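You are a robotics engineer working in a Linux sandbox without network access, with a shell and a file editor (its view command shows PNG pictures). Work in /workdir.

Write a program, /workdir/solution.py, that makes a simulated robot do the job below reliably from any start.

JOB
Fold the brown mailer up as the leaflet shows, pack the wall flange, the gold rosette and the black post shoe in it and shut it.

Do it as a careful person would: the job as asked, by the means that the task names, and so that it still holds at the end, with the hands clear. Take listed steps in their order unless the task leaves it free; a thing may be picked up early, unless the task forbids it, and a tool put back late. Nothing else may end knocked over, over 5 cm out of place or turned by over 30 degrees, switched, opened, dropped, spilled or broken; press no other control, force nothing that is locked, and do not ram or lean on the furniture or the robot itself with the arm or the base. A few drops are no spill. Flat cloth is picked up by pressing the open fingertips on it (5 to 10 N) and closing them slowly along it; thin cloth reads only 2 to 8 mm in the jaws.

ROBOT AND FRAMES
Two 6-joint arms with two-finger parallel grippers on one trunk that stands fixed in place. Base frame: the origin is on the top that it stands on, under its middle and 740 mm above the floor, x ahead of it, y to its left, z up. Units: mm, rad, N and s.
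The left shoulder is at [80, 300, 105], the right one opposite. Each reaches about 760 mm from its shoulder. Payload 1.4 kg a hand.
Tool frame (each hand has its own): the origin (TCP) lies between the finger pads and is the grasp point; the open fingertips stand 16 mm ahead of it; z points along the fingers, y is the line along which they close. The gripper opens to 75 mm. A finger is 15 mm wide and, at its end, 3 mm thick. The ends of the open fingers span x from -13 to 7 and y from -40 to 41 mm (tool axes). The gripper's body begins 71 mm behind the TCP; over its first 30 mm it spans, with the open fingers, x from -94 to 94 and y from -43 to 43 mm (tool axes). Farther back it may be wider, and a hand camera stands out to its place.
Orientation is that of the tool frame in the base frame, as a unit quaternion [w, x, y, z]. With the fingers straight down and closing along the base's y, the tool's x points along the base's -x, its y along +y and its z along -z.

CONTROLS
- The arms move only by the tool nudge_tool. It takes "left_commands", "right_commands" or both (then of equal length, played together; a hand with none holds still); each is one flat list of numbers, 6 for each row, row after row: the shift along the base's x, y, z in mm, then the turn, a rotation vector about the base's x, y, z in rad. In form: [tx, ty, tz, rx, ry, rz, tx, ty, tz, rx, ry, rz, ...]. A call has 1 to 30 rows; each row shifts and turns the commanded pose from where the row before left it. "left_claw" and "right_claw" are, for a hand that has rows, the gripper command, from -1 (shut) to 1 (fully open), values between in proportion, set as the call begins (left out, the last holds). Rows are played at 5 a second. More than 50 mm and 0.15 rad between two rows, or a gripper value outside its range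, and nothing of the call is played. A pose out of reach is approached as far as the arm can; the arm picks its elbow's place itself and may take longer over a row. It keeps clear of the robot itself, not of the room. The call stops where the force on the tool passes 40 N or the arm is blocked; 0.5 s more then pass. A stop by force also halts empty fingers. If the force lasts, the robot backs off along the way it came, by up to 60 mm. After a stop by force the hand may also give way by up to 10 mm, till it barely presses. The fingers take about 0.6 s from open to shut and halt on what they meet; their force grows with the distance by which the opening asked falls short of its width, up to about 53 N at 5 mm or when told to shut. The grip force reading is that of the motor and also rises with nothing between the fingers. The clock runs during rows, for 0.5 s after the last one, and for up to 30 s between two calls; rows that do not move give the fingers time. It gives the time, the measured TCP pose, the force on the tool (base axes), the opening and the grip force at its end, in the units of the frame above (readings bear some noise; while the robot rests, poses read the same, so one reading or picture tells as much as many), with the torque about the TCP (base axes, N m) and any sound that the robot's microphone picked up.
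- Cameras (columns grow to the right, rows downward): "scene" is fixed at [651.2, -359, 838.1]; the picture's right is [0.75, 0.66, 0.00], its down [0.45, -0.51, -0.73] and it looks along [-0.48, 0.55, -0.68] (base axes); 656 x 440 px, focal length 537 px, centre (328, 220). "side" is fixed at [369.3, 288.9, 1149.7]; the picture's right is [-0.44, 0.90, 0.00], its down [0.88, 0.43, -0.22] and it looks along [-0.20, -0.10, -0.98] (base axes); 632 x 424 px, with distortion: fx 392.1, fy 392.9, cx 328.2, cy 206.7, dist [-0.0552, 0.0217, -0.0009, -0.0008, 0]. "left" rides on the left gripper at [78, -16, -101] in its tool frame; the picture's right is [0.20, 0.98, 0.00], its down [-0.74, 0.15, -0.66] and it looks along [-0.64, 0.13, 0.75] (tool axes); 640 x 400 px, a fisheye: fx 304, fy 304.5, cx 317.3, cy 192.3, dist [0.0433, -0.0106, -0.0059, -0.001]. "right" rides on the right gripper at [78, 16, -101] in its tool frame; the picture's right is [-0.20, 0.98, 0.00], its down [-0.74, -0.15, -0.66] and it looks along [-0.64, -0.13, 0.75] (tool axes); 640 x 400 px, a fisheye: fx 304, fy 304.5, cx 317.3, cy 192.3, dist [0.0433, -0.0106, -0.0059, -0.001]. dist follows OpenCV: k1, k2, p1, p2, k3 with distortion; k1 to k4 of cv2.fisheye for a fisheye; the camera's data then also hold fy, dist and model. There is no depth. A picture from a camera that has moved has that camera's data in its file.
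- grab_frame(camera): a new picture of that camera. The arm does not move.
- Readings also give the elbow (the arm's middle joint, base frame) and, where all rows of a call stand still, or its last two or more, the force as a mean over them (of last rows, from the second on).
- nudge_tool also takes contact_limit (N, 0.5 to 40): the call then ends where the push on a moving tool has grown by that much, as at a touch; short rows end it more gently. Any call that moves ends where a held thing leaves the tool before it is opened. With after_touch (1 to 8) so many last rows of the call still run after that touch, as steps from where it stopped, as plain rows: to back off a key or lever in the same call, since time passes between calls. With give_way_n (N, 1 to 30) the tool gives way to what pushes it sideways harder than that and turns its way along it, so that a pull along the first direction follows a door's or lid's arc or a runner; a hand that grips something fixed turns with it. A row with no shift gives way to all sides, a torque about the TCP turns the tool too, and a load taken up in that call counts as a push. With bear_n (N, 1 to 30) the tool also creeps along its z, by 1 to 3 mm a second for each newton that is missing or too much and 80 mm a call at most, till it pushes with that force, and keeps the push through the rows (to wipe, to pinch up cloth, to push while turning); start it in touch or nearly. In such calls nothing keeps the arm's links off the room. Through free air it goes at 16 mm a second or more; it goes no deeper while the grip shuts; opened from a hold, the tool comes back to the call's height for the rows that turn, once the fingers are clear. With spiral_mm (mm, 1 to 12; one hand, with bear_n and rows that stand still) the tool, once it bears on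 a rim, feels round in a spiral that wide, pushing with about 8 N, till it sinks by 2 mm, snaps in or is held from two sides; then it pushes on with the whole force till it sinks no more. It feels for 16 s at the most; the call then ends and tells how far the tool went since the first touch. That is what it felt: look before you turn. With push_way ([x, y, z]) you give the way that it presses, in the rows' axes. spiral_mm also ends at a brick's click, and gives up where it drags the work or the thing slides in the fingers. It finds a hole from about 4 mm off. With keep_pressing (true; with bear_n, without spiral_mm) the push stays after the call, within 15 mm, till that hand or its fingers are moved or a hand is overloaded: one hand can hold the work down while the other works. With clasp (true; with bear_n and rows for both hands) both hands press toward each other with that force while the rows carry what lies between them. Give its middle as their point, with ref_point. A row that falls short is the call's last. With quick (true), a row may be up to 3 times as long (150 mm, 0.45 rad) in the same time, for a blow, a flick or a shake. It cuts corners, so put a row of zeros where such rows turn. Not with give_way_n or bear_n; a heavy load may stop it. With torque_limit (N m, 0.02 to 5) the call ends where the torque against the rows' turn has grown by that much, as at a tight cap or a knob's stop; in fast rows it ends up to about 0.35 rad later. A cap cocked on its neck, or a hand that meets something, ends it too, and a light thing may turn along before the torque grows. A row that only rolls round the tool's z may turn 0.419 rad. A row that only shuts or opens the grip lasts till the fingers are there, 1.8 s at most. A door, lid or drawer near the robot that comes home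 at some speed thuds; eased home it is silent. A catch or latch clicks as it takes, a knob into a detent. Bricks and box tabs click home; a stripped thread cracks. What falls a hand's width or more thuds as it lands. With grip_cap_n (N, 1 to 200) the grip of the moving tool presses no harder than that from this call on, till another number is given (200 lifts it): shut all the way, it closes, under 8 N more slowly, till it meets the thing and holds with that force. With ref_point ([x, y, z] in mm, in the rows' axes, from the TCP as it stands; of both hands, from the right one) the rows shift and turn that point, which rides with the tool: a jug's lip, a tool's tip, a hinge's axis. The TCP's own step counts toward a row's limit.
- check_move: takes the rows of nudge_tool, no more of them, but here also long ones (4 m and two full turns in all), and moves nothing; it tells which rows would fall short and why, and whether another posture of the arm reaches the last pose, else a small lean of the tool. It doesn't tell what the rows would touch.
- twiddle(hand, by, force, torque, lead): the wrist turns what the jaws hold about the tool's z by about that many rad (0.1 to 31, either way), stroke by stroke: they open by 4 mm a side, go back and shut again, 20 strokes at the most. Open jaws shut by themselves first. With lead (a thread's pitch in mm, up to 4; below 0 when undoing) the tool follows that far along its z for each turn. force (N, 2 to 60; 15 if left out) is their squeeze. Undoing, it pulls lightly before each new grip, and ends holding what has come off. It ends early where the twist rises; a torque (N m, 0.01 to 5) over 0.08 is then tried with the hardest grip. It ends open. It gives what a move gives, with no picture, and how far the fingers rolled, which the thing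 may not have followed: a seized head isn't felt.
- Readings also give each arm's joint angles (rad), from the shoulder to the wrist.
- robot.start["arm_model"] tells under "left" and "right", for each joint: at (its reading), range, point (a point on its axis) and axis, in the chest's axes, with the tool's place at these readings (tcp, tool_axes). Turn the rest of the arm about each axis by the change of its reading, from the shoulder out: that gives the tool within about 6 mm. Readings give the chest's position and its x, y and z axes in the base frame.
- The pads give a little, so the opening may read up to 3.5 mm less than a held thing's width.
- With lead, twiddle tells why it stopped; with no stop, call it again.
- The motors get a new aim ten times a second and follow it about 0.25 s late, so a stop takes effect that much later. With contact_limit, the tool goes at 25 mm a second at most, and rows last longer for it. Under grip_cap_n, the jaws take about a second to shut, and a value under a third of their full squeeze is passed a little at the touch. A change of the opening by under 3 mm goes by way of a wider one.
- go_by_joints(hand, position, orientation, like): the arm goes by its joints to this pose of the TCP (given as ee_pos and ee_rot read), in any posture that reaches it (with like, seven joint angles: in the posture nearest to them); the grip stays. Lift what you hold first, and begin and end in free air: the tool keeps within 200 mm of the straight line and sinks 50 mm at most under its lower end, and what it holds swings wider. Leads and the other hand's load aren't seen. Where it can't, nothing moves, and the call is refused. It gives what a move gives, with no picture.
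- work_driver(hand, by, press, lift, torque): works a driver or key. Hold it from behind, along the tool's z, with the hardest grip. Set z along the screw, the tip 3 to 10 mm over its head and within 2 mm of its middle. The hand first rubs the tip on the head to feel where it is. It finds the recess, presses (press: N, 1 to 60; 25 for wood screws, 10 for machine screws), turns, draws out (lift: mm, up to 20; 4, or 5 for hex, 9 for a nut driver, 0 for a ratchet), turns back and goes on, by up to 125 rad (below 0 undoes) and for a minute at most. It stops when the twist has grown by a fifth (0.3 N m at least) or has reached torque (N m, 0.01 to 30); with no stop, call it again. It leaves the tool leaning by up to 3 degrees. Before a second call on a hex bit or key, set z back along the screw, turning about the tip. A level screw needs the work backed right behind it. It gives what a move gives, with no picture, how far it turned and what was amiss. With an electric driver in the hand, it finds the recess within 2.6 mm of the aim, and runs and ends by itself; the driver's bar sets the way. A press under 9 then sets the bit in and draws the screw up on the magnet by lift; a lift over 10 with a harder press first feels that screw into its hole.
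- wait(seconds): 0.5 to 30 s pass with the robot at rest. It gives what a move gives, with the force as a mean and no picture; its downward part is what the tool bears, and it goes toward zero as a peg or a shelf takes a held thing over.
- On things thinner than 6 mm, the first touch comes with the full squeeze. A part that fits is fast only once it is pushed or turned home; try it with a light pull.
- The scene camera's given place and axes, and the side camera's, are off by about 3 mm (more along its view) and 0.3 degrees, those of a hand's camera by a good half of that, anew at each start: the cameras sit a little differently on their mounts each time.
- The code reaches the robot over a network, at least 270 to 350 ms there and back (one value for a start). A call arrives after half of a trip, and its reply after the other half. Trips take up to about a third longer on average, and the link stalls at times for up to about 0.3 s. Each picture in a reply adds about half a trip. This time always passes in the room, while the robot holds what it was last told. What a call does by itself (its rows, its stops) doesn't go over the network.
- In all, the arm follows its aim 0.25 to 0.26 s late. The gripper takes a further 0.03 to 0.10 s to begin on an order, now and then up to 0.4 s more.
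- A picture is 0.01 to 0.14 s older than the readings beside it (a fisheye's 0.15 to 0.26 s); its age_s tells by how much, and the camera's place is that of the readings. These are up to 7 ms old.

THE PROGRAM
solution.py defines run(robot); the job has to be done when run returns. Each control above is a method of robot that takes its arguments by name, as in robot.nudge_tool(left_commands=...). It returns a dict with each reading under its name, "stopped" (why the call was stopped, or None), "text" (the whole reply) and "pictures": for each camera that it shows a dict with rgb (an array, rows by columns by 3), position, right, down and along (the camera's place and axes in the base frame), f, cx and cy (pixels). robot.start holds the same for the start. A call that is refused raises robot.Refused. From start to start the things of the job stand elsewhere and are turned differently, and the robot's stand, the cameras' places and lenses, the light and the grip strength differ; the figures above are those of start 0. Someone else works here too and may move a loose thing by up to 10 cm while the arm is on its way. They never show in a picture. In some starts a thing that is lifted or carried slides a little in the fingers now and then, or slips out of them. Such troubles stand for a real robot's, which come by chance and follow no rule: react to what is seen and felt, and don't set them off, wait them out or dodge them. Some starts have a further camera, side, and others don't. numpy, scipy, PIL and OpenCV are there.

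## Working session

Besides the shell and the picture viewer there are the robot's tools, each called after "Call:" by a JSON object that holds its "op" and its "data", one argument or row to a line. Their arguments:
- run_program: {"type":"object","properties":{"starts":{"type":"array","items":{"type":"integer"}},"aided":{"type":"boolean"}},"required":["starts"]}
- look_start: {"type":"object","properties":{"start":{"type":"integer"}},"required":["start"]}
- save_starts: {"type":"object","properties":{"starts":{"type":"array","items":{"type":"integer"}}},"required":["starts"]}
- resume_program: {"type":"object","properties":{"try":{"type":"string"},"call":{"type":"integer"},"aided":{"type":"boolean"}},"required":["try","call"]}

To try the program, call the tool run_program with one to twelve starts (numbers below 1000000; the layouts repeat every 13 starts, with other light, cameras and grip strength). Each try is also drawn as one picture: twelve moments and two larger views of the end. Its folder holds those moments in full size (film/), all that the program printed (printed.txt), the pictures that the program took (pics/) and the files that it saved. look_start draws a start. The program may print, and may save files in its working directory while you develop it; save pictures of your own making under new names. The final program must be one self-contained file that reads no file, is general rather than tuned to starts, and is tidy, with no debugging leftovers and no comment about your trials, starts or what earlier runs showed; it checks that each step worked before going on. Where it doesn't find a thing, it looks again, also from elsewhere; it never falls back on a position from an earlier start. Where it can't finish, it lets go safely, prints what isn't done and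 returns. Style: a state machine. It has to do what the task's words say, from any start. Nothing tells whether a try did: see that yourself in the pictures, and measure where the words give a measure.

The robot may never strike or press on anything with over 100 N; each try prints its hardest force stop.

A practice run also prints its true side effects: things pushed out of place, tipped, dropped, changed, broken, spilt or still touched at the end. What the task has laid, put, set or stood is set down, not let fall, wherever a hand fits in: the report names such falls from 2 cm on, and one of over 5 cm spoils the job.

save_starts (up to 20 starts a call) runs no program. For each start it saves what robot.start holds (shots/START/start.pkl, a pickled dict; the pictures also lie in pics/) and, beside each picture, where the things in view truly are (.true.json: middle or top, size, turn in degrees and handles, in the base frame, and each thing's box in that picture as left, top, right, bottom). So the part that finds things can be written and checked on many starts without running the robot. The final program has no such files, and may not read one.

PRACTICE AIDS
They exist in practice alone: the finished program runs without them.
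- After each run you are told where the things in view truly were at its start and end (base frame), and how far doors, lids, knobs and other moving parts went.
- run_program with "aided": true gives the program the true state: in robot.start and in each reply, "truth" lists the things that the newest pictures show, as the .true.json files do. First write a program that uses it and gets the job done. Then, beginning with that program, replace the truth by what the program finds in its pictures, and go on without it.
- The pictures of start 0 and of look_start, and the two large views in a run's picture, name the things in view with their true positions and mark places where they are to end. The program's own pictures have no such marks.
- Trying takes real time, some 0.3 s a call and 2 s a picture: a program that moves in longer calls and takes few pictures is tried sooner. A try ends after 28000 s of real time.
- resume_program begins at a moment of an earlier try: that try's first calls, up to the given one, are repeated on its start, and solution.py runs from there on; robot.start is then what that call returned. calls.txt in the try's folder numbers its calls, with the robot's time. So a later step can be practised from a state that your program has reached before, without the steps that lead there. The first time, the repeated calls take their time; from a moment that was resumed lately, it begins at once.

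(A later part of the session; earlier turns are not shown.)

Call:
{"op": "run_program", "data": {
  "starts": [20800,20802,20803,20804,20805,20806,20807,20808,20809,20810,20811,20812]
}}

```text
start 20800: the program ran to its end; ended at 1809 s after 847 calls; force stops 0; side effects: none; picture: runs/091_start20800/film.png
truly, at the start (base frame, mm): brown mailer middle [130.0, 130.0, 2.0], turned 99.0 degrees; wall flange middle [129.0, 461.0, 24.0], turned 5.0 degrees; brown mailer inside top [126.0, 130.0, 3.0], turned 99.0 degrees; gold rosette middle [122.0, 546.0, 24.0], turned 5.0 degrees; black post shoe middle [115.0, 631.0, 23.0], turned 5.0 degrees; brown mailer right front ear middle [200.0, 264.0, 2.0], turned to -0.0 degrees (shut 90.0, open 0.0); brown mailer front wall middle [221.0, 145.0, 2.0], turned to 0.0 degrees (shut 90.0, open 0.0); brown mailer right outer wall middle [108.0, 262.0, 2.0], turned to -0.0 degrees (shut 90.0, open 0.0); brown mailer right wall top middle [102.0, 301.0, 2.0], turned to 0.0 degrees (shut 90.0, open 0.0); brown mailer right inner wall middle [96.0, 339.0, 2.0], turned to 0.0 degrees (shut 90.0, open 0.0); brown mailer left front ear middle [239.0, 27.0, 2.0], turned to -0.0 degrees (shut 90.0, open 0.0); brown mailer left inner wall middle [165.0, -78.0, 2.0], turned to 0.0 degrees (shut 90.0, open 0.0); brown mailer left wall top middle [159.0, -40.0, 2.0], turned to 0.0 degrees (shut 90.0, open 0.0); order board middle [122.0, 546.0, 8.0], turned 5.0 degrees; brown mailer right back ear middle [21.0, 234.0, 2.0], turned to 0.0 degrees (shut 90.0, open 0.0); brown mailer left outer wall middle [152.0, -2.0, 2.0], turned to -0.0 degrees (shut 90.0, open 0.0)
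truly, at the end (base frame, mm): order board middle [122.0, 546.0, 8.0], turned 5.0 degrees; brown mailer left wall top middle [211.0, 87.0, 73.0], turned to 84.4 degrees (shut 90.0, open 0.0); brown mailer right wall top middle [181.0, -101.0, 73.0], turned to 82.7 degrees (shut 90.0, open 0.0); brown mailer left outer wall middle [211.0, 90.0, 37.0], turned to 89.6 degrees (shut 90.0, open 0.0); brown mailer right outer wall middle [181.0, -104.0, 37.0], turned to 89.6 degrees (shut 90.0, open 0.0); brown mailer left inner wall middle [210.0, 83.0, 38.0], turned to 95.0 degrees (shut 90.0, open 0.0); brown mailer right inner wall middle [182.0, -97.0, 38.0], turned to 96.7 degrees (shut 90.0, open 0.0); brown mailer left lid wing middle [215.0, 78.0, 44.0], turned to 89.1 degrees (shut 90.0, open 0.0); brown mailer left front ear middle [179.0, 92.0, 36.0], turned to 89.5 degrees (shut 90.0, open 0.0); brown mailer back wall middle [253.0, -16.0, 37.0], turned to 87.5 degrees (shut 90.0, open 0.0)
truly, parts that move: brown mailer right front ear turns from 90 (shut) to 0 (open) degrees: -0 at the start, -45.3 to 149.2 on the way, 89.5 at the end; brown mailer front wall turns from 90 (shut) to 0 (open) degrees: 0 at the start, 0 to 152.9 on the way, 88.5 at the end; brown mailer right outer wall turns from 90 (shut) to 0 (open) degrees: -0 at the start, -0.4 to 90.3 on the way, 89.6 at the end; brown mailer right wall top turns from 90 (shut) to 0 (open) degrees: 0 at the start, -0.7 to 89.5 on the way, 82.7 at the end; brown mailer right inner wall turns from 90 (shut) to 0 (open) degrees: 0 at the start, 0 to 107.6 on the way, 96.7 at the end; brown mailer left front ear turns from 90 (shut) to 0 (open) degrees: -0 at the start, -45.3 to 149.7 on the way, 89.5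 at the end; brown mailer left inner wall turns from 90 (shut) to 0 (open) degrees: 0 at the start, -0.1 to 111.1 on the way, 95 at the end; brown mailer left wall top turns from 90 (shut) to 0 (open) degrees: 0 at the start, -0.8 to 99.3 on the way, 84.4 at the end
   67 s  prise up the front wall
  108 s  fold the front wall
  146 s  slide the mailer
  183 s  fold the front wall
  220 s  slide the mailer
  256 s  slide the mailer
  291 s  prise up the back ear
  338 s  fold the back ear
  380 s  prise up the back ear
  438 s  fold the back ear
  479 s  fold the back ear
  512 s  fold the back ear
  551 s  raise the back wall
  619 s  slide the mailer
  650 s  fold in a front ear
  706 s  fold in a front ear
  756 s  prise up the side flap
  797 s  fold in a front ear
  851 s  fold in a front ear
  901 s  prise up the side flap
  941 s  roll in a side wall
 1022 s  roll in a side wall
 1088 s  pack the wall flange
 1135 s  pack the gold rosette
 1178 s  pack the black post shoe
 1225 s  fold the tuck flap
 1290 s  slide the mailer
 1328 s  fold the wing
 1389 s  slide the mailer
 1422 s  fold the wing
 1462 s  setback in folding the tuck flap and the wings: a move was stopped
 1477 s  slide the mailer
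 1517 s  fold the wing
 1577 s  overbend a wing
 1622 s  overbend a wing
 1676 s  bring the wings in
 1718 s  tuck the flap in
The mailer is folded, packed and shut.

start 20802: the program ran to its end; ended at 1780 s after 840 calls; force stops 0; side effects: none; picture: runs/091_start20802/film.png
truly, at the start (base frame, mm): brown mailer middle [150.0, 129.0, 2.0], turned 65.0 degrees; wall flange middle [201.0, 671.0, 24.0], turned 158.0 degrees; brown mailer inside top [146.0, 130.0, 3.0], turned 65.0 degrees; gold rosette middle [169.0, 593.0, 24.0], turned 158.0 degrees; black post shoe middle [137.0, 514.0, 23.0], turned 158.0 degrees; brown mailer right front ear middle [282.0, 200.0, 2.0], turned to -0.0 degrees (shut 90.0, open 0.0); brown mailer right inner wall middle [238.0, 321.0, 2.0], turned to 0.0 degrees (shut 90.0, open 0.0); brown mailer right wall top middle [222.0, 286.0, 2.0], turned to 0.0 degrees (shut 90.0, open 0.0); brown mailer right outer wall middle [206.0, 250.0, 2.0], turned to -0.0 degrees (shut 90.0, open 0.0); brown mailer front wall middle [233.0, 90.0, 2.0], turned to 0.0 degrees (shut 90.0, open 0.0); brown mailer right back ear middle [117.0, 276.0, 2.0], turned to 0.0 degrees (shut 90.0, open 0.0); brown mailer left front ear middle [182.0, -18.0, 2.0], turned to -0.0 degrees (shut 90.0, open 0.0); brown mailer back wall middle [66.0, 167.0, 2.0], turned to -0.0 degrees (shut 90.0, open 0.0); brown mailer right lid wing middle [31.0, 307.0, 2.0], turned to 0.0 degrees (shut 90.0, open 0.0); order board middle [169.0, 593.0, 8.0], turned 158.0 degrees; brown mailer left inner wall middle [62.0, -63.0, 2.0], turned to 0.0 degrees (shut 90.0, open 0.0)
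truly, at the end (base frame, mm): order board middle [169.0, 593.0, 8.0], turned 158.0 degrees; brown mailer left wall top middle [203.0, 104.0, 73.0], turned to 85.6 degrees (shut 90.0, open 0.0); brown mailer left outer wall middle [203.0, 107.0, 37.0], turned to 89.6 degrees (shut 90.0, open 0.0); brown mailer left inner wall middle [204.0, 100.0, 38.0], turned to 93.8 degrees (shut 90.0, open 0.0); brown mailer left lid wing middle [207.0, 96.0, 44.0], turned to 89.2 degrees (shut 90.0, open 0.0); brown mailer right wall top middle [214.0, -86.0, 73.0], turned to 86.0 degrees (shut 90.0, open 0.0); brown mailer right outer wall middle [214.0, -89.0, 37.0], turned to 89.6 degrees (shut 90.0, open 0.0); brown mailer right inner wall middle [214.0, -82.0, 38.0], turned to 93.6 degrees (shut 90.0, open 0.0); brown mailer right lid wing middle [216.0, -78.0, 44.0], turned to 89.0 degrees (shut 90.0, open 0.0); brown mailer back wall middle [265.0, 12.0, 37.0], turned to 90.1 degrees (shut 90.0, open 0.0); brown mailer lid middle [210.0, 9.0, 70.0], turned to 92.3 degrees (shut 90.0, open 0.0)
truly, parts that move: brown mailer right front ear turns from 90 (shut) to 0 (open) degrees: -0 at the start, -45.6 to 150 on the way, 89.5 at the end; brown mailer right inner wall turns from 90 (shut) to 0 (open) degrees: 0 at the start, -0.1 to 109.5 on the way, 93.6 at the end; brown mailer right wall top turns from 90 (shut) to 0 (open) degrees: 0 at the start, -0.9 to 98.2 on the way, 86 at the end; brown mailer right outer wall turns from 90 (shut) to 0 (open) degrees: -0 at the start, -1 to 90.3 on the way, 89.6 at the end; brown mailer front wall turns from 90 (shut) to 0 (open) degrees: 0 at the start, 0 to 153 on the way, 87.3 at the end; brown mailer right back ear turns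 from 90 (shut) to 0 (open) degrees: 0 at the start, 0 to 151.9 on the way, 89.5 at the end; brown mailer left front ear turns from 90 (shut) to 0 (open) degrees: -0 at the start, -45.6 to 148.8 on the way, 89.5 at the end; brown mailer back wall turns from 90 (shut) to 0 (open) degrees: -0 at the start, -0.4 to 92.4 on the way, 90.1 at the end
   67 s  prise up the front wall
  116 s  fold the front wall
  152 s  slide the mailer
  187 s  fold the front wall
  224 s  slide the mailer
  260 s  prise up the back ear
  302 s  prise up the back ear
  347 s  fold the back ear
  390 s  prise up the back ear
  438 s  fold the back ear
  478 s  fold the back ear
  528 s  fold the back ear
  575 s  raise the back wall
  647 s  slide the mailer
  677 s  fold in a front ear
  728 s  fold in a front ear
  779 s  prise up the side flap
  818 s  fold in a front ear
  871 s  fold in a front ear
  921 s  prise up the side flap
  957 s  roll in a side wall
 1048 s  setback in rolling in the side walls: the tabs did not click home
 1067 s  roll in a side wall
 1135 s  roll in a side wall
 1200 s  pack the wall flange
 1250 s  pack the gold rosette
 1290 s  pack the black post shoe
 1329 s  fold the tuck flap
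 1388 s  fold the wing
 1451 s  fold the wing
 1522 s  overbend a wing
 1580 s  overbend a wing
 1632 s  bring the wings in
 1676 s  tuck the flap in
The mailer is folded, packed and shut.

start 20803: the program ran to its end; ended at 1803 s after 864 calls; force stops 0; side effects: none; picture: runs/091_start20803/film.png
truly, at the start (base frame, mm): brown mailer middle [183.0, 190.0, 2.0], turned 95.0 degrees; wall flange middle [3.0, 491.0, 24.0], turned -4.0 degrees; brown mailer inside top [179.0, 190.0, 3.0], turned 95.0 degrees; gold rosette middle [9.0, 576.0, 24.0], turned -4.0 degrees; black post shoe middle [15.0, 661.0, 23.0], turned -4.0 degrees; brown mailer right front ear middle [263.0, 317.0, 2.0], turned to -0.0 degrees (shut 90.0, open 0.0); brown mailer front wall middle [274.0, 198.0, 2.0], turned to 0.0 degrees (shut 90.0, open 0.0); brown mailer right outer wall middle [172.0, 324.0, 2.0], turned to -0.0 degrees (shut 90.0, open 0.0); brown mailer right wall top middle [169.0, 362.0, 2.0], turned to 0.0 degrees (shut 90.0, open 0.0); brown mailer left front ear middle [283.0, 78.0, 2.0], turned to -0.0 degrees (shut 90.0, open 0.0); brown mailer right inner wall middle [166.0, 400.0, 2.0], turned to 0.0 degrees (shut 90.0, open 0.0); brown mailer left outer wall middle [194.0, 56.0, 2.0], turned to -0.0 degrees (shut 90.0, open 0.0); brown mailer right back ear middle [83.0, 302.0, 2.0], turned to 0.0 degrees (shut 90.0, open 0.0); brown mailer back wall middle [91.0, 182.0, 2.0], turned to -0.0 degrees (shut 90.0, open 0.0); brown mailer left inner wall middle [200.0, -20.0, 2.0], turned to 0.0 degrees (shut 90.0, open 0.0); brown mailer left wall top middle [197.0, 18.0, 2.0], turned to 0.0 degrees (shut 90.0, open 0.0)
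truly, at the end (base frame, mm): brown mailer right wall top middle [184.0, -108.0, 73.0], turned to 83.9 degrees (shut 90.0, open 0.0); brown mailer right outer wall middle [184.0, -111.0, 37.0], turned to 89.6 degrees (shut 90.0, open 0.0); order board middle [9.0, 576.0, 8.0], turned -4.0 degrees; brown mailer left wall top middle [214.0, 80.0, 73.0], turned to 84.6 degrees (shut 90.0, open 0.0); brown mailer right inner wall middle [185.0, -104.0, 38.0], turned to 95.5 degrees (shut 90.0, open 0.0); brown mailer left outer wall middle [214.0, 83.0, 37.0], turned to 89.7 degrees (shut 90.0, open 0.0); brown mailer left inner wall middle [213.0, 77.0, 38.0], turned to 95.7 degrees (shut 90.0, open 0.0); brown mailer left lid wing middle [219.0, 72.0, 44.0], turned to 88.2 degrees (shut 90.0, open 0.0); brown mailer left front ear middle [182.0, 85.0, 37.0], turned to 89.5 degrees (shut 90.0, open 0.0); brown mailer right front ear middle [152.0, -103.0, 37.0], turned to 89.5 degrees (shut 90.0, open 0.0); brown mailer back wall middle [256.0, -23.0, 37.0], turned to 87.4 degrees (shut 90.0, open 0.0); brown mailer lid middle [204.0, -15.0, 70.0], turned to 94.9 degrees (shut 90.0, open 0.0)
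truly, parts that move: brown mailer right front ear turns from 90 (shut) to 0 (open) degrees: -0 at the start, -50.6 to 149.4 on the way, 89.5 at the end; brown mailer front wall turns from 90 (shut) to 0 (open) degrees: 0 at the start, 0 to 154.3 on the way, 87.8 at the end; brown mailer right outer wall turns from 90 (shut) to 0 (open) degrees: -0 at the start, -0.3 to 90.4 on the way, 89.6 at the end; brown mailer right wall top turns from 90 (shut) to 0 (open) degrees: 0 at the start, -0.6 to 88.6 on the way, 83.9 at the end; brown mailer left front ear turns from 90 (shut) to 0 (open) degrees: -0 at the start, -50.6 to 149.6 on the way, 89.5 at the end; brown mailer right inner wall turns from 90 (shut) to 0 (open) degrees: 0 at the start, 0 to 109.2 on the way, 95.5 at the end; brown mailer left outer wall turns from 90 (shut) to 0 (open) degrees: -0 at the start, -0.6 to 90.3 on the way, 89.7 at the end; brown mailer right back ear turns from 90 (shut) to 0 (open) degrees: 0 at the start, 0 to 152.1 on the way, 89.5 at the end
   64 s  prise up the front wall
  106 s  fold the front wall
  144 s  slide the mailer
  182 s  fold the front wall
  221 s  slide the mailer
  264 s  prise up the back ear
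  318 s  fold the back ear
  361 s  fold the back ear
  410 s  slide the mailer
  438 s  prise up the back ear
  505 s  fold the back ear
  542 s  fold the back ear
  587 s  raise the back wall
  657 s  slide the mailer
  690 s  fold in a front ear
  741 s  fold in a front ear
  804 s  fold in a front ear
  855 s  fold in a front ear
  903 s  prise up the side flap
  941 s  prise up the side flap
  980 s  roll in a side wall
 1045 s  roll in a side wall
 1108 s  pack the wall flange
 1156 s  pack the gold rosette
 1196 s  pack the black post shoe
 1240 s  fold the tuck flap
 1300 s  slide the mailer
 1337 s  fold the wing
 1395 s  slide the mailer
 1427 s  fold the wing
 1463 s  setback in folding the tuck flap and the wings: a move was stopped
 1479 s  slide the mailer
 1513 s  fold the wing
 1574 s  overbend a wing
 1618 s  overbend a wing
 1669 s  bring the wings in
 1711 s  tuck the flap in
The mailer is folded, packed and shut.

start 20804: the program ran to its end; ended at 1722 s after 811 calls; force stops 1, the hardest at 40 N; side effects: none; picture: runs/091_start20804/film.png
truly, at the start (base frame, mm): brown mailer middle [144.0, 111.0, 2.0], turned 84.0 degrees; wall flange middle [46.0, 523.0, 24.0], turned -33.0 degrees; brown mailer inside top [140.0, 112.0, 3.0], turned 84.0 degrees; gold rosette middle [93.0, 594.0, 24.0], turned -33.0 degrees; black post shoe middle [140.0, 664.0, 23.0], turned -33.0 degrees; brown mailer right front ear middle [247.0, 221.0, 2.0], turned to -0.0 degrees (shut 90.0, open 0.0); brown mailer right inner wall middle [166.0, 321.0, 2.0], turned to 0.0 degrees (shut 90.0, open 0.0); brown mailer right wall top middle [162.0, 283.0, 2.0], turned to 0.0 degrees (shut 90.0, open 0.0); brown mailer right outer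 wall middle [158.0, 245.0, 2.0], turned to -0.0 degrees (shut 90.0, open 0.0); brown mailer front wall middle [235.0, 102.0, 2.0], turned to 0.0 degrees (shut 90.0, open 0.0); brown mailer left front ear middle [221.0, -18.0, 2.0], turned to -0.0 degrees (shut 90.0, open 0.0); brown mailer right back ear middle [66.0, 241.0, 2.0], turned to 0.0 degrees (shut 90.0, open 0.0); brown mailer left inner wall middle [121.0, -98.0, 2.0], turned to 0.0 degrees (shut 90.0, open 0.0); brown mailer left wall top middle [125.0, -60.0, 2.0], turned to 0.0 degrees (shut 90.0, open 0.0); brown mailer left outer wall middle [130.0, -22.0, 2.0], turned to -0.0 degrees (shut 90.0, open 0.0); brown mailer back wall middle [52.0, 121.0, 2.0], turned to -0.0 degrees (shut 90.0, open 0.0)
truly, at the end (base frame, mm): order board middle [93.0, 594.0, 8.0], turned -33.0 degrees; brown mailer right wall top middle [195.0, -115.0, 73.0], turned to 83.4 degrees (shut 90.0, open 0.0); brown mailer right outer wall middle [196.0, -118.0, 37.0], turned to 89.6 degrees (shut 90.0, open 0.0); brown mailer right inner wall middle [195.0, -111.0, 38.0], turned to 96.1 degrees (shut 90.0, open 0.0); brown mailer right lid wing middle [202.0, -106.0, 44.0], turned to 89.0 degrees (shut 90.0, open 0.0); brown mailer right front ear middle [161.0, -119.0, 38.0], turned to 89.5 degrees (shut 90.0, open 0.0); brown mailer left wall top middle [172.0, 74.0, 73.0], turned to 84.5 degrees (shut 90.0, open 0.0); brown mailer left outer wall middle [171.0, 77.0, 37.0], turned to 89.6 degrees (shut 90.0, open 0.0); brown mailer left lid wing middle [180.0, 67.0, 44.0], turned to 89.2 degrees (shut 90.0, open 0.0); brown mailer left inner wall middle [172.0, 70.0, 38.0], turned to 94.9 degrees (shut 90.0, open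 0.0); brown mailer left front ear middle [137.0, 70.0, 38.0], turned to 89.5 degrees (shut 90.0, open 0.0); brown mailer lid middle [190.0, -20.0, 70.0], turned to 96.0 degrees (shut 90.0, open 0.0); brown mailer back wall middle [242.0, -13.0, 37.0], turned to 86.4 degrees (shut 90.0, open 0.0)
truly, parts that move: brown mailer right front ear turns from 90 (shut) to 0 (open) degrees: -0 at the start, -49.4 to 149.6 on the way, 89.5 at the end; brown mailer right inner wall turns from 90 (shut) to 0 (open) degrees: 0 at the start, -0.2 to 110 on the way, 96.1 at the end; brown mailer right wall top turns from 90 (shut) to 0 (open) degrees: 0 at the start, -0.8 to 91.2 on the way, 83.4 at the end; brown mailer right outer wall turns from 90 (shut) to 0 (open) degrees: -0 at the start, -0.1 to 90.4 on the way, 89.6 at the end; brown mailer front wall turns from 90 (shut) to 0 (open) degrees: 0 at the start, 0 to 154 on the way, 84.1 at the end; brown mailer left front ear turns from 90 (shut) to 0 (open) degrees: -0 at the start, -49.4 to 149.1 on the way, 89.5 at the end; brown mailer right back ear turns from 90 (shut) to 0 (open) degrees: 0 at the start, 0 to 153.2 on the way, 89.5 at the end; brown mailer left inner wall turns from 90 (shut) to 0 (open) degrees: 0 at the start, -0.1 to 107.5 on the way, 94.9 at the end
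   68 s  prise up the front wall
  116 s  fold the front wall
  156 s  slide the mailer
  195 s  fold the front wall
  232 s  slide the mailer
  268 s  prise up the back ear
  312 s  fold the back ear
  354 s  fold the back ear
  404 s  slide the mailer
  436 s  prise up the back ear
  478 s  fold the back ear
  516 s  fold the back ear
  560 s  raise the back wall
  626 s  slide the mailer
  658 s  fold in a front ear
  710 s  fold in a front ear
  762 s  prise up the side flap
  804 s  fold in a front ear
  863 s  fold in a front ear
  916 s  prise up the side flap
  958 s  roll in a side wall
 1029 s  roll in a side wall
 1100 s  pack the wall flange
 1151 s  pack the gold rosette
 1192 s  pack the black post shoe
 1235 s  fold the tuck flap
 1298 s  fold the wing
 1363 s  slide the mailer
 1400 s  fold the wing
 1457 s  overbend a wing
 1507 s  overbend a wing
 1562 s  bring the wings in
 1615 s  tuck the flap in
The mailer is folded, packed and shut.

start 20805: the program ran to its end; ended at 1634 s after 781 calls; force stops 2, the hardest at 43 N; side effects: none; picture: runs/091_start20805/film.png
truly, at the start (base frame, mm): brown mailer middle [152.0, 105.0, 2.0], turned 64.0 degrees; wall flange middle [35.0, 606.0, 24.0], turned -129.0 degrees; brown mailer inside top [149.0, 106.0, 3.0], turned 64.0 degrees; gold rosette middle [101.0, 552.0, 24.0], turned -129.0 degrees; black post shoe middle [167.0, 498.0, 23.0], turned -129.0 degrees; brown mailer right inner wall middle [245.0, 294.0, 2.0], turned to 0.0 degrees (shut 90.0, open 0.0); brown mailer right front ear middle [287.0, 173.0, 2.0], turned to -0.0 degrees (shut 90.0, open 0.0); brown mailer right wall top middle [228.0, 260.0, 2.0], turned to 0.0 degrees (shut 90.0, open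 0.0); brown mailer right outer wall middle [211.0, 225.0, 2.0], turned to -0.0 degrees (shut 90.0, open 0.0); brown mailer right back ear middle [124.0, 252.0, 2.0], turned to 0.0 degrees (shut 90.0, open 0.0); brown mailer front wall middle [235.0, 64.0, 2.0], turned to 0.0 degrees (shut 90.0, open 0.0); brown mailer left front ear middle [181.0, -43.0, 2.0], turned to -0.0 degrees (shut 90.0, open 0.0); brown mailer right lid wing middle [39.0, 286.0, 2.0], turned to 0.0 degrees (shut 90.0, open 0.0); brown mailer back wall middle [70.0, 145.0, 2.0], turned to -0.0 degrees (shut 90.0, open 0.0); order board middle [101.0, 552.0, 8.0], turned -129.0 degrees; brown mailer left inner wall middle [60.0, -85.0, 2.0], turned to 0.0 degrees (shut 90.0, open 0.0)
truly, at the end (base frame, mm): brown mailer middle [178.0, -22.0, 2.0], turned -105.0 degrees; order board middle [101.0, 552.0, 8.0], turned -129.0 degrees; brown mailer right wall top middle [153.0, -114.0, 73.0], turned to 83.8 degrees (shut 90.0, open 0.0); brown mailer right outer wall middle [152.0, -117.0, 37.0], turned to 89.6 degrees (shut 90.0, open 0.0); brown mailer right lid wing middle [161.0, -108.0, 44.0], turned to 89.2 degrees (shut 90.0, open 0.0); brown mailer right inner wall middle [154.0, -110.0, 38.0], turned to 95.5 degrees (shut 90.0, open 0.0); brown mailer left wall top middle [203.0, 70.0, 73.0], turned to 86.1 degrees (shut 90.0, open 0.0); brown mailer right front ear middle [121.0, -105.0, 37.0], turned to 89.5 degrees (shut 90.0, open 0.0); brown mailer left outer wall middle [204.0, 73.0, 37.0], turned to 89.6 degrees (shut 90.0, open 0.0); brown mailer left front ear middle [172.0, 78.0, 37.0], turned to 89.5 degrees (shut 90.0, open 0.0); brown mailer left inner wall middle [202.0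, 66.0, 38.0], turned to 93.8 degrees (shut 90.0, open 0.0); brown mailer left lid wing middle [207.0, 61.0, 44.0], turned to 88.6 degrees (shut 90.0, open 0.0); brown mailer back wall middle [234.0, -38.0, 37.0], turned to 87.6 degrees (shut 90.0, open 0.0); brown mailer lid middle [183.0, -23.0, 70.0], turned to 94.8 degrees (shut 90.0, open 0.0)
truly, parts that move: brown mailer right inner wall turns from 90 (shut) to 0 (open) degrees: 0 at the start, 0 to 110 on the way, 95.5 at the end; brown mailer right front ear turns from 90 (shut) to 0 (open) degrees: -0 at the start, -47.7 to 149.6 on the way, 89.5 at the end; brown mailer right wall top turns from 90 (shut) to 0 (open) degrees: 0 at the start, -0.7 to 98 on the way, 83.8 at the end; brown mailer right outer wall turns from 90 (shut) to 0 (open) degrees: -0 at the start, -0.7 to 90.3 on the way, 89.6 at the end; brown mailer right back ear turns from 90 (shut) to 0 (open) degrees: 0 at the start, 0 to 152.3 on the way, 89.5 at the end; brown mailer front wall turns from 90 (shut) to 0 (open) degrees: 0 at the start, 0 to 153.6 on the way, 87.5 at the end; brown mailer left front ear turns from 90 (shut) to 0 (open) degrees: -0 at the start, -47.7 to 149.5 on the way, 89.5 at the end; brown mailer right lid wing turns from 90 (shut) to 0 (open) degrees: 0 at the start, 0 to 109.5 on the way, 89.2 at the end
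   68 s  prise up the front wall
  111 s  fold the front wall
  150 s  slide the mailer
  194 s  fold the front wall
  230 s  slide the mailer
  265 s  prise up the back ear
  309 s  fold the back ear
  349 s  prise up the back ear
  396 s  fold the back ear
  435 s  fold the back ear
  482 s  fold the back ear
  526 s  raise the back wall
  589 s  slide the mailer
  622 s  fold in a front ear
  673 s  fold in a front ear
  722 s  prise up the side flap
  761 s  fold in a front ear
  811 s  fold in a front ear
  860 s  prise up the side flap
  899 s  roll in a side wall
  976 s  roll in a side wall
 1055 s  pack the wall flange
 1101 s  pack the gold rosette
 1140 s  pack the black post shoe
 1179 s  fold the tuck flap
 1242 s  fold the wing
 1303 s  slide the mailer
 1336 s  fold the wing
 1396 s  overbend a wing
 1442 s  overbend a wing
 1494 s  bring the wings in
 1536 s  tuck the flap in
The mailer is folded, packed and shut.

start 20806: the program ran to its end; ended at 1659 s after 789 calls; force stops 0; side effects: none; picture: runs/091_start20806/film.png
truly, at the start (base frame, mm): brown mailer middle [136.0, 138.0, 2.0], turned 83.0 degrees; wall flange middle [20.0, 682.0, 24.0], turned -149.0 degrees; brown mailer inside top [132.0, 138.0, 3.0], turned 83.0 degrees; gold rosette middle [63.0, 609.0, 24.0], turned -149.0 degrees; black post shoe middle [106.0, 536.0, 23.0], turned -149.0 degrees; brown mailer right front ear middle [240.0, 246.0, 2.0], turned to -0.0 degrees (shut 90.0, open 0.0); brown mailer front wall middle [227.0, 127.0, 2.0], turned to 0.0 degrees (shut 90.0, open 0.0); brown mailer right wall top middle [157.0, 309.0, 2.0], turned to 0.0 degrees (shut 90.0, open 0.0); brown mailer right inner wall middle [161.0, 347.0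, 2.0], turned to 0.0 degrees (shut 90.0, open 0.0); brown mailer right outer wall middle [152.0, 271.0, 2.0], turned to -0.0 degrees (shut 90.0, open 0.0); brown mailer right back ear middle [60.0, 268.0, 2.0], turned to 0.0 degrees (shut 90.0, open 0.0); brown mailer left front ear middle [212.0, 8.0, 2.0], turned to -0.0 degrees (shut 90.0, open 0.0); brown mailer left inner wall middle [111.0, -72.0, 2.0], turned to 0.0 degrees (shut 90.0, open 0.0); brown mailer back wall middle [45.0, 149.0, 2.0], turned to -0.0 degrees (shut 90.0, open 0.0); brown mailer left wall top middle [115.0, -34.0, 2.0], turned to 0.0 degrees (shut 90.0, open 0.0); brown mailer left outer wall middle [120.0, 5.0, 2.0], turned to -0.0 degrees (shut 90.0, open 0.0)
truly, at the end (base frame, mm): order board middle [63.0, 609.0, 8.0], turned -149.0 degrees; brown mailer left wall top middle [206.0, 98.0, 73.0], turned to 85.4 degrees (shut 90.0, open 0.0); brown mailer left outer wall middle [206.0, 101.0, 37.0], turned to 89.6 degrees (shut 90.0, open 0.0); brown mailer left inner wall middle [206.0, 94.0, 38.0], turned to 94.0 degrees (shut 90.0, open 0.0); brown mailer right wall top middle [203.0, -92.0, 73.0], turned to 86.5 degrees (shut 90.0, open 0.0); brown mailer left lid wing middle [209.0, 90.0, 44.0], turned to 89.2 degrees (shut 90.0, open 0.0); brown mailer right outer wall middle [203.0, -96.0, 37.0], turned to 89.6 degrees (shut 90.0, open 0.0); brown mailer right inner wall middle [203.0, -89.0, 38.0], turned to 93.8 degrees (shut 90.0, open 0.0)
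truly, parts that move: brown mailer right front ear turns from 90 (shut) to 0 (open) degrees: -0 at the start, -46.6 to 150.3 on the way, 89.5 at the end; brown mailer front wall turns from 90 (shut) to 0 (open) degrees: 0 at the start, 0 to 153.2 on the way, 86.9 at the end; brown mailer right wall top turns from 90 (shut) to 0 (open) degrees: 0 at the start, -1.5 to 98.1 on the way, 86.5 at the end; brown mailer right inner wall turns from 90 (shut) to 0 (open) degrees: 0 at the start, -0.1 to 109.5 on the way, 93.8 at the end; brown mailer right outer wall turns from 90 (shut) to 0 (open) degrees: -0 at the start, -1.6 to 90.3 on the way, 89.6 at the end; brown mailer right back ear turns from 90 (shut) to 0 (open) degrees: 0 at the start, 0 to 153 on the way, 89.7 at the end; brown mailer left front ear turns from 90 (shut) to 0 (open) degrees: -0 at the start, -46.6 to 149.2 on the way, 89.5 at the end; brown mailer left inner wall turns from 90 (shut) to 0 (open) degrees: 0 at the start, 0 to 106.2 on the way, 94 at the end
   63 s  prise up the front wall
  113 s  fold the front wall
  152 s  slide the mailer
  190 s  fold the front wall
  227 s  slide the mailer
  262 s  prise up the back ear
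  306 s  fold the back ear
  349 s  fold the back ear
  391 s  slide the mailer
  420 s  prise up the back ear
  467 s  fold the back ear
  506 s  fold the back ear
  552 s  raise the back wall
  622 s  slide the mailer
  652 s  fold in a front ear
  706 s  fold in a front ear
  756 s  fold in a front ear
  810 s  fold in a front ear
  863 s  prise up the side flap
  903 s  prise up the side flap
  944 s  roll in a side wall
 1011 s  roll in a side wall
 1077 s  pack the wall flange
 1127 s  pack the gold rosette
 1169 s  pack the black post shoe
 1208 s  fold the tuck flap
 1271 s  fold the wing
 1338 s  fold the wing
 1410 s  overbend a wing
 1463 s  overbend a wing
 1513 s  bring the wings in
 1557 s  tuck the flap in
The mailer is folded, packed and shut.

start 20807: the program ran to its end; ended at 1676 s after 819 calls; force stops 1, the hardest at 40 N; side effects: none; picture: runs/091_start20807/film.png
truly, at the start (base frame, mm): brown mailer middle [115.0, -113.0, 2.0], turned -91.0 degrees; wall flange middle [179.0, -419.0, 24.0], turned -167.0 degrees; brown mailer inside top [119.0, -113.0, 3.0], turned -91.0 degrees; gold rosette middle [199.0, -502.0, 24.0], turned -167.0 degrees; black post shoe middle [218.0, -584.0, 23.0], turned -167.0 degrees; brown mailer right lid wing middle [295.0, -230.0, 2.0], turned to 0.0 degrees (shut 90.0, open 0.0); brown mailer tuck flap middle [384.0, -118.0, 2.0], turned to -0.0 degrees (shut 90.0, open 0.0); leaflet middle [532.0, -117.0, 133.0], turned -90.0 degrees; brown mailer right back ear middle [203.0, -235.0, 2.0], turned to 0.0 degrees (shut 90.0, open 0.0); brown mailer lid middle [297.0, -116.0, 2.0], turned to -0.0 degrees (shut 90.0, open 0.0); brown mailer back wall middle [207.0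, -114.0, 2.0], turned to -0.0 degrees (shut 90.0, open 0.0); order board middle [199.0, -502.0, 8.0], turned -167.0 degrees; brown mailer right wall top middle [111.0, -285.0, 2.0], turned to 0.0 degrees (shut 90.0, open 0.0); brown mailer right inner wall middle [111.0, -324.0, 2.0], turned to 0.0 degrees (shut 90.0, open 0.0); brown mailer right outer wall middle [112.0, -247.0, 2.0], turned to -0.0 degrees (shut 90.0, open 0.0); brown mailer left lid wing middle [299.0, -3.0, 2.0], turned to 0.0 degrees (shut 90.0, open 0.0)
truly, at the end (base frame, mm): order board middle [199.0, -502.0, 8.0], turned -167.0 degrees; brown mailer right wall top middle [177.0, -122.0, 73.0], turned to 85.5 degrees (shut 90.0, open 0.0); brown mailer right outer wall middle [177.0, -125.0, 37.0], turned to 89.6 degrees (shut 90.0, open 0.0); brown mailer right inner wall middle [177.0, -118.0, 38.0], turned to 93.9 degrees (shut 90.0, open 0.0); brown mailer right front ear middle [144.0, -119.0, 37.0], turned to 89.5 degrees (shut 90.0, open 0.0); leaflet middle [533.0, -117.0, 133.0], turned -90.0 degrees; brown mailer left wall top middle [195.0, 68.0, 73.0], turned to 86.0 degrees (shut 90.0, open 0.0); brown mailer left outer wall middle [195.0, 71.0, 37.0], turned to 89.7 degrees (shut 90.0, open 0.0); brown mailer left inner wall middle [194.0, 64.0, 38.0], turned to 94.4 degrees (shut 90.0, open 0.0); brown mailer left lid wing middle [196.0, 60.0, 44.0], turned to 88.2 degrees (shut 90.0, open 0.0); brown mailer left front ear middle [161.0, 71.0, 37.0], turned to 89.5 degrees (shut 90.0, open 0.0); brown mailer back wall middle [241.0, -32.0, 37.0], turned to 91.1 degrees (shut 90.0, open 0.0); brown mailer lid middle [186.0, -27.0, 70.0], turned to 91.3 degrees (shut 90.0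, open 0.0)
truly, parts that move: brown mailer right lid wing turns from 90 (shut) to 0 (open) degrees: 0 at the start, 0 to 109.7 on the way, 89.2 at the end; brown mailer tuck flap turns from 90 (shut) to 0 (open) degrees: -0 at the start, -0 to 109.5 on the way, 88.2 at the end; brown mailer right back ear turns from 90 (shut) to 0 (open) degrees: 0 at the start, 0 to 152.8 on the way, 89.5 at the end; brown mailer lid turns from 90 (shut) to 0 (open) degrees: -0 at the start, -6.9 to 91.4 on the way, 91.3 at the end; brown mailer back wall turns from 90 (shut) to 0 (open) degrees: -0 at the start, -0.4 to 92.4 on the way, 91.1 at the end; brown mailer right wall top turns from 90 (shut) to 0 (open) degrees: 0 at the start, -0.7 to 99.4 on the way, 85.5 at the end; brown mailer right inner wall turns from 90 (shut) to 0 (open) degrees: 0 at the start, 0 to 108.4 on the way, 93.9 at the end; brown mailer right outer wall turns from 90 (shut) to 0 (open) degrees: -0 at the start, -4.5 to 90.3 on the way, 89.6 at the end
   77 s  prise up the back ear
  118 s  fold the back ear
  158 s  slide the mailer
  186 s  prise up the front wall
  228 s  fold the front wall
  270 s  fold the front wall
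  309 s  slide the mailer
  349 s  prise up the back ear
  362 s  setback in folding up the front wall and the back ears: the stroke is out of reach
  370 s  slide the mailer
  400 s  prise up the back ear
  444 s  fold the back ear
  483 s  fold the back ear
  530 s  fold the back ear
  569 s  raise the back wall
  635 s  slide the mailer
  669 s  fold in a front ear
  722 s  fold in a front ear
  769 s  fold in a front ear
  821 s  fold in a front ear
  868 s  prise up the side flap
  908 s  prise up the side flap
  950 s  roll in a side wall
 1020 s  roll in a side wall
 1084 s  pack the wall flange
 1132 s  pack the gold rosette
 1173 s  pack the black post shoe
 1218 s  fold the tuck flap
 1280 s  fold the wing
 1343 s  slide the mailer
 1376 s  fold the wing
 1436 s  overbend a wing
 1485 s  overbend a wing
 1537 s  bring the wings in
 1579 s  tuck the flap in
The mailer is folded, packed and shut.

start 20808: the program ran to its end; ended at 1911 s after 907 calls; force stops 2, the hardest at 45 N; side effects: none; picture: runs/091_start20808/film.png
truly, at the start (base frame, mm): brown mailer middle [136.0, 109.0, 2.0], turned -100.0 degrees; wall flange middle [252.0, -291.0, 24.0], turned -10.0 degrees; brown mailer inside top [140.0, 108.0, 3.0], turned -100.0 degrees; gold rosette middle [266.0, -207.0, 24.0], turned -10.0 degrees; black post shoe middle [281.0, -124.0, 23.0], turned -10.0 degrees; brown mailer left lid wing middle [334.0, 190.0, 2.0], turned to 0.0 degrees (shut 90.0, open 0.0); order board middle [266.0, -207.0, 8.0], turned -10.0 degrees; brown mailer left back ear middle [245.0, 212.0, 2.0], turned to 0.0 degrees (shut 90.0, open 0.0); leaflet middle [538.0, 112.0, 133.0], turned -87.0 degrees; brown mailer left inner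 wall middle [171.0, 317.0, 2.0], turned to 0.0 degrees (shut 90.0, open 0.0); brown mailer tuck flap middle [401.0, 64.0, 2.0], turned to -0.0 degrees (shut 90.0, open 0.0); brown mailer lid middle [316.0, 79.0, 2.0], turned to -0.0 degrees (shut 90.0, open 0.0); brown mailer left wall top middle [165.0, 279.0, 2.0], turned to 0.0 degrees (shut 90.0, open 0.0); brown mailer left outer wall middle [158.0, 241.0, 2.0], turned to -0.0 degrees (shut 90.0, open 0.0); brown mailer back wall middle [227.0, 94.0, 2.0], turned to -0.0 degrees (shut 90.0, open 0.0); brown mailer right lid wing middle [297.0, -33.0, 2.0], turned to 0.0 degrees (shut 90.0, open 0.0)
truly, at the end (base frame, mm): order board middle [279.0, -206.0, 8.0], turned -8.0 degrees; brown mailer left wall top middle [195.0, 150.0, 73.0], turned to 84.8 degrees (shut 90.0, open 0.0); brown mailer left outer wall middle [195.0, 153.0, 37.0], turned to 89.6 degrees (shut 90.0, open 0.0); brown mailer left lid wing middle [203.0, 142.0, 44.0], turned to 89.2 degrees (shut 90.0, open 0.0); brown mailer left inner wall middle [196.0, 146.0, 38.0], turned to 94.6 degrees (shut 90.0, open 0.0); brown mailer left front ear middle [162.0, 147.0, 37.0], turned to 89.5 degrees (shut 90.0, open 0.0); leaflet middle [538.0, 112.0, 133.0], turned -87.0 degrees; brown mailer back wall middle [260.0, 59.0, 37.0], turned to 86.9 degrees (shut 90.0, open 0.0); brown mailer lid middle [207.0, 55.0, 70.0], turned to 95.5 degrees (shut 90.0, open 0.0); brown mailer right wall top middle [209.0, -40.0, 73.0], turned to 85.1 degrees (shut 90.0, open 0.0); brown mailer right outer wall middle [209.0, -44.0, 37.0], turned to 89.6 degrees (shut 90.0, open 0.0); brown mailer right inner wall middle [209.0, -37.0, 38.0], turned to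 94.5 degrees (shut 90.0, open 0.0); brown mailer tuck flap middle [151.0, 51.0, 36.0], turned to 83.7 degrees (shut 90.0, open 0.0); brown mailer right front ear middle [175.0, -43.0, 37.0], turned to 89.5 degrees (shut 90.0, open 0.0); brown mailer front wall middle [143.0, 51.0, 37.0], turned to 86.2 degrees (shut 90.0, open 0.0)
truly, parts that move: brown mailer left lid wing turns from 90 (shut) to 0 (open) degrees: 0 at the start, 0 to 108.6 on the way, 89.2 at the end; brown mailer left back ear turns from 90 (shut) to 0 (open) degrees: 0 at the start, 0 to 152.3 on the way, 89.5 at the end; brown mailer left inner wall turns from 90 (shut) to 0 (open) degrees: 0 at the start, -0.2 to 109.3 on the way, 94.6 at the end; brown mailer tuck flap turns from 90 (shut) to 0 (open) degrees: -0 at the start, -0 to 104.1 on the way, 83.7 at the end; brown mailer lid turns from 90 (shut) to 0 (open) degrees: -0 at the start, -3.9 to 95.5 on the way, 95.5 at the end; brown mailer left wall top turns from 90 (shut) to 0 (open) degrees: 0 at the start, -0.8 to 98.7 on the way, 84.8 at the end; brown mailer left outer wall turns from 90 (shut) to 0 (open) degrees: -0 at the start, -3.3 to 90.3 on the way, 89.6 at the end; brown mailer back wall turns from 90 (shut) to 0 (open) degrees: -0 at the start, -0.3 to 92.4 on the way, 86.9 at the end
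   63 s  push the board aside
  101 s  prise up the back ear
  145 s  prise up the back ear
  186 s  fold the back ear
  220 s  slide the mailer
  248 s  prise up the front wall
  294 s  slide the mailer
  327 s  fold the front wall
  358 s  slide the mailer
  387 s  fold the front wall
  427 s  fold the back ear
  470 s  slide the mailer
  508 s  fold the back ear
  525 s  setback in folding up the front wall and the back ears: a move was stopped
  540 s  fold the back ear
  585 s  fold the back ear
  625 s  slide the mailer
  651 s  raise the back wall
  716 s  slide the mailer
  740 s  slide the mailer
  770 s  fold in a front ear
  825 s  fold in a front ear
  871 s  prise up the side flap
  913 s  fold in a front ear
  964 s  fold in a front ear
 1017 s  prise up the side flap
 1058 s  roll in a side wall
 1138 s  roll in a side wall
 1203 s  pack the wall flange
 1246 s  pack the gold rosette
 1254 s  setback in packing the parts: the gold rosette is not where it was
 1268 s  pack the gold rosette
 1308 s  pack the black post shoe
 1344 s  fold the tuck flap
 1406 s  slide the mailer
 1443 s  fold the wing
 1502 s  slide the mailer
 1533 s  fold the wing
 1596 s  overbend a wing
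 1642 s  overbend a wing
 1699 s  slide the mailer
 1748 s  push the board back
 1776 s  bring the wings in
 1814 s  tuck the flap in
The mailer is folded, packed and shut.

start 20809: the program ran to its end; ended at 1559 s after 749 calls; force stops 0; side effects: none; picture: runs/091_start20809/film.png
truly, at the start (base frame, mm): brown mailer middle [184.0, 225.0, 2.0], turned 94.0 degrees; wall flange middle [43.0, 577.0, 24.0], turned -95.0 degrees; brown mailer inside top [180.0, 224.0, 3.0], turned 94.0 degrees; gold rosette middle [128.0, 570.0, 24.0], turned -95.0 degrees; black post shoe middle [213.0, 563.0, 23.0], turned -95.0 degrees; brown mailer front wall middle [276.0, 230.0, 2.0], turned to -0.0 degrees (shut 90.0, open 0.0); brown mailer right front ear middle [267.0, 350.0, 2.0], turned to -0.0 degrees (shut 90.0, open 0.0); brown mailer left front ear middle [282.0, 110.0, 2.0], turned to -0.0 degrees (shut 90.0, open 0.0); brown mailer right outer wall middle [176.0, 358.0, 2.0], turned to 0.0 degrees (shut 90.0, open 0.0); brown mailer right wall top middle [173.0, 397.0, 2.0], turned to 0.0 degrees (shut 90.0, open 0.0); brown mailer right inner wall middle [171.0, 435.0, 2.0], turned to 0.0 degrees (shut 90.0, open 0.0); brown mailer left outer wall middle [192.0, 91.0, 2.0], turned to -0.0 degrees (shut 90.0, open 0.0); brown mailer right back ear middle [86.0, 339.0, 2.0], turned to 0.0 degrees (shut 90.0, open 0.0); brown mailer back wall middle [92.0, 219.0, 2.0], turned to 0.0 degrees (shut 90.0, open 0.0); brown mailer left wall top middle [195.0, 52.0, 2.0], turned to 0.0 degrees (shut 90.0, open 0.0); brown mailer left inner wall middle [197.0, 14.0, 2.0], turned to 0.0 degrees (shut 90.0, open 0.0)
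truly, at the end (base frame, mm): order board middle [128.0, 570.0, 8.0], turned -95.0 degrees; brown mailer right wall top middle [192.0, -104.0, 73.0], turned to 85.9 degrees (shut 90.0, open 0.0); brown mailer right outer wall middle [192.0, -107.0, 37.0], turned to 89.6 degrees (shut 90.0, open 0.0); brown mailer left wall top middle [200.0, 86.0, 73.0], turned to 86.8 degrees (shut 90.0, open 0.0); brown mailer right inner wall middle [192.0, -100.0, 38.0], turned to 93.5 degrees (shut 90.0, open 0.0); brown mailer left outer wall middle [200.0, 90.0, 37.0], turned to 89.6 degrees (shut 90.0, open 0.0); brown mailer right front ear middle [159.0, -103.0, 37.0], turned to 89.5 degrees (shut 90.0, open 0.0); brown mailer left lid wing middle [207.0, 78.0, 44.0], turned to 89.2 degrees (shut 90.0, open 0.0); brown mailer left inner wall middle [200.0, 83.0, 38.0], turned to 92.6 degrees (shut 90.0, open 0.0); brown mailer left front ear middle [167.0, 88.0, 37.0], turned to 89.5 degrees (shut 90.0, open 0.0); brown mailer back wall middle [255.0, -11.0, 37.0], turned to 86.5 degrees (shut 90.0, open 0.0)
truly, parts that move: brown mailer front wall turns from 90 (shut) to 0 (open) degrees: -0 at the start, -0 to 153.7 on the way, 87.2 at the end; brown mailer right front ear turns from 90 (shut) to 0 (open) degrees: -0 at the start, -48.3 to 150.4 on the way, 89.5 at the end; brown mailer left front ear turns from 90 (shut) to 0 (open) degrees: -0 at the start, -48.3 to 149.7 on the way, 89.5 at the end; brown mailer right outer wall turns from 90 (shut) to 0 (open) degrees: 0 at the start, -1.8 to 90.4 on the way, 89.6 at the end; brown mailer right wall top turns from 90 (shut) to 0 (open) degrees: 0 at the start, -1.2 to 89.9 on the way, 85.9 at the end; brown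 mailer right inner wall turns from 90 (shut) to 0 (open) degrees: 0 at the start, 0 to 108.6 on the way, 93.5 at the end; brown mailer left outer wall turns from 90 (shut) to 0 (open) degrees: -0 at the start, -0.5 to 90.3 on the way, 89.6 at the end; brown mailer right back ear turns from 90 (shut) to 0 (open) degrees: 0 at the start, 0 to 152.9 on the way, 89.5 at the end
   64 s  prise up the front wall
  104 s  fold the front wall
  140 s  slide the mailer
  173 s  fold the front wall
  208 s  prise up the back ear
  249 s  slide the mailer
  284 s  fold the back ear
  327 s  slide the mailer
  368 s  prise up the back ear
  420 s  fold the back ear
  455 s  fold the back ear
  494 s  raise the back wall
  561 s  slide the mailer
  593 s  fold in a front ear
  642 s  fold in a front ear
  691 s  fold in a front ear
  744 s  fold in a front ear
  793 s  prise up the side flap
  834 s  prise up the side flap
  880 s  roll in a side wall
  943 s  roll in a side wall
 1007 s  pack the wall flange
 1054 s  pack the gold rosette
 1093 s  pack the black post shoe
 1130 s  fold the tuck flap
 1190 s  fold the wing
 1254 s  fold the wing
 1319 s  overbend a wing
 1369 s  overbend a wing
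 1417 s  bring the wings in
 1460 s  tuck the flap in
The mailer is folded, packed and shut.

start 20810: the program ran to its end; ended at 1630 s after 779 calls; force stops 2, the hardest at 46 N; side effects: none; picture: runs/091_start20810/film.png
truly, at the start (base frame, mm): brown mailer middle [169.0, 93.0, 2.0], turned 106.0 degrees; wall flange middle [182.0, 586.0, 24.0], turned 173.0 degrees; brown mailer inside top [165.0, 92.0, 3.0], turned 106.0 degrees; gold rosette middle [171.0, 502.0, 24.0], turned 173.0 degrees; black post shoe middle [161.0, 417.0, 23.0], turned 173.0 degrees; brown mailer right front ear middle [223.0, 234.0, 2.0], turned to -0.0 degrees (shut 90.0, open 0.0); brown mailer front wall middle [257.0, 119.0, 2.0], turned to 0.0 degrees (shut 90.0, open 0.0); brown mailer left inner wall middle [227.0, -109.0, 2.0], turned to 0.0 degrees (shut 90.0, open 0.0); brown mailer right outer wall middle [132.0, 222.0, 2.0], turned to -0.0 degrees (shut 90.0, open 0.0); brown mailer right wall top middle [121.0, 260.0, 2.0], turned to 0.0 degrees (shut 90.0, open 0.0); brown mailer right inner wall middle [111.0, 296.0, 2.0], turned to 0.0 degrees (shut 90.0, open 0.0); brown mailer left wall top middle [216.0, -73.0, 2.0], turned to 0.0 degrees (shut 90.0, open 0.0); order board middle [171.0, 502.0, 8.0], turned 173.0 degrees; brown mailer left front ear middle [289.0, 3.0, 2.0], turned to -0.0 degrees (shut 90.0, open 0.0); brown mailer left outer wall middle [205.0, -35.0, 2.0], turned to -0.0 degrees (shut 90.0, open 0.0); brown mailer right back ear middle [48.0, 184.0, 2.0], turned to 0.0 degrees (shut 90.0, open 0.0)
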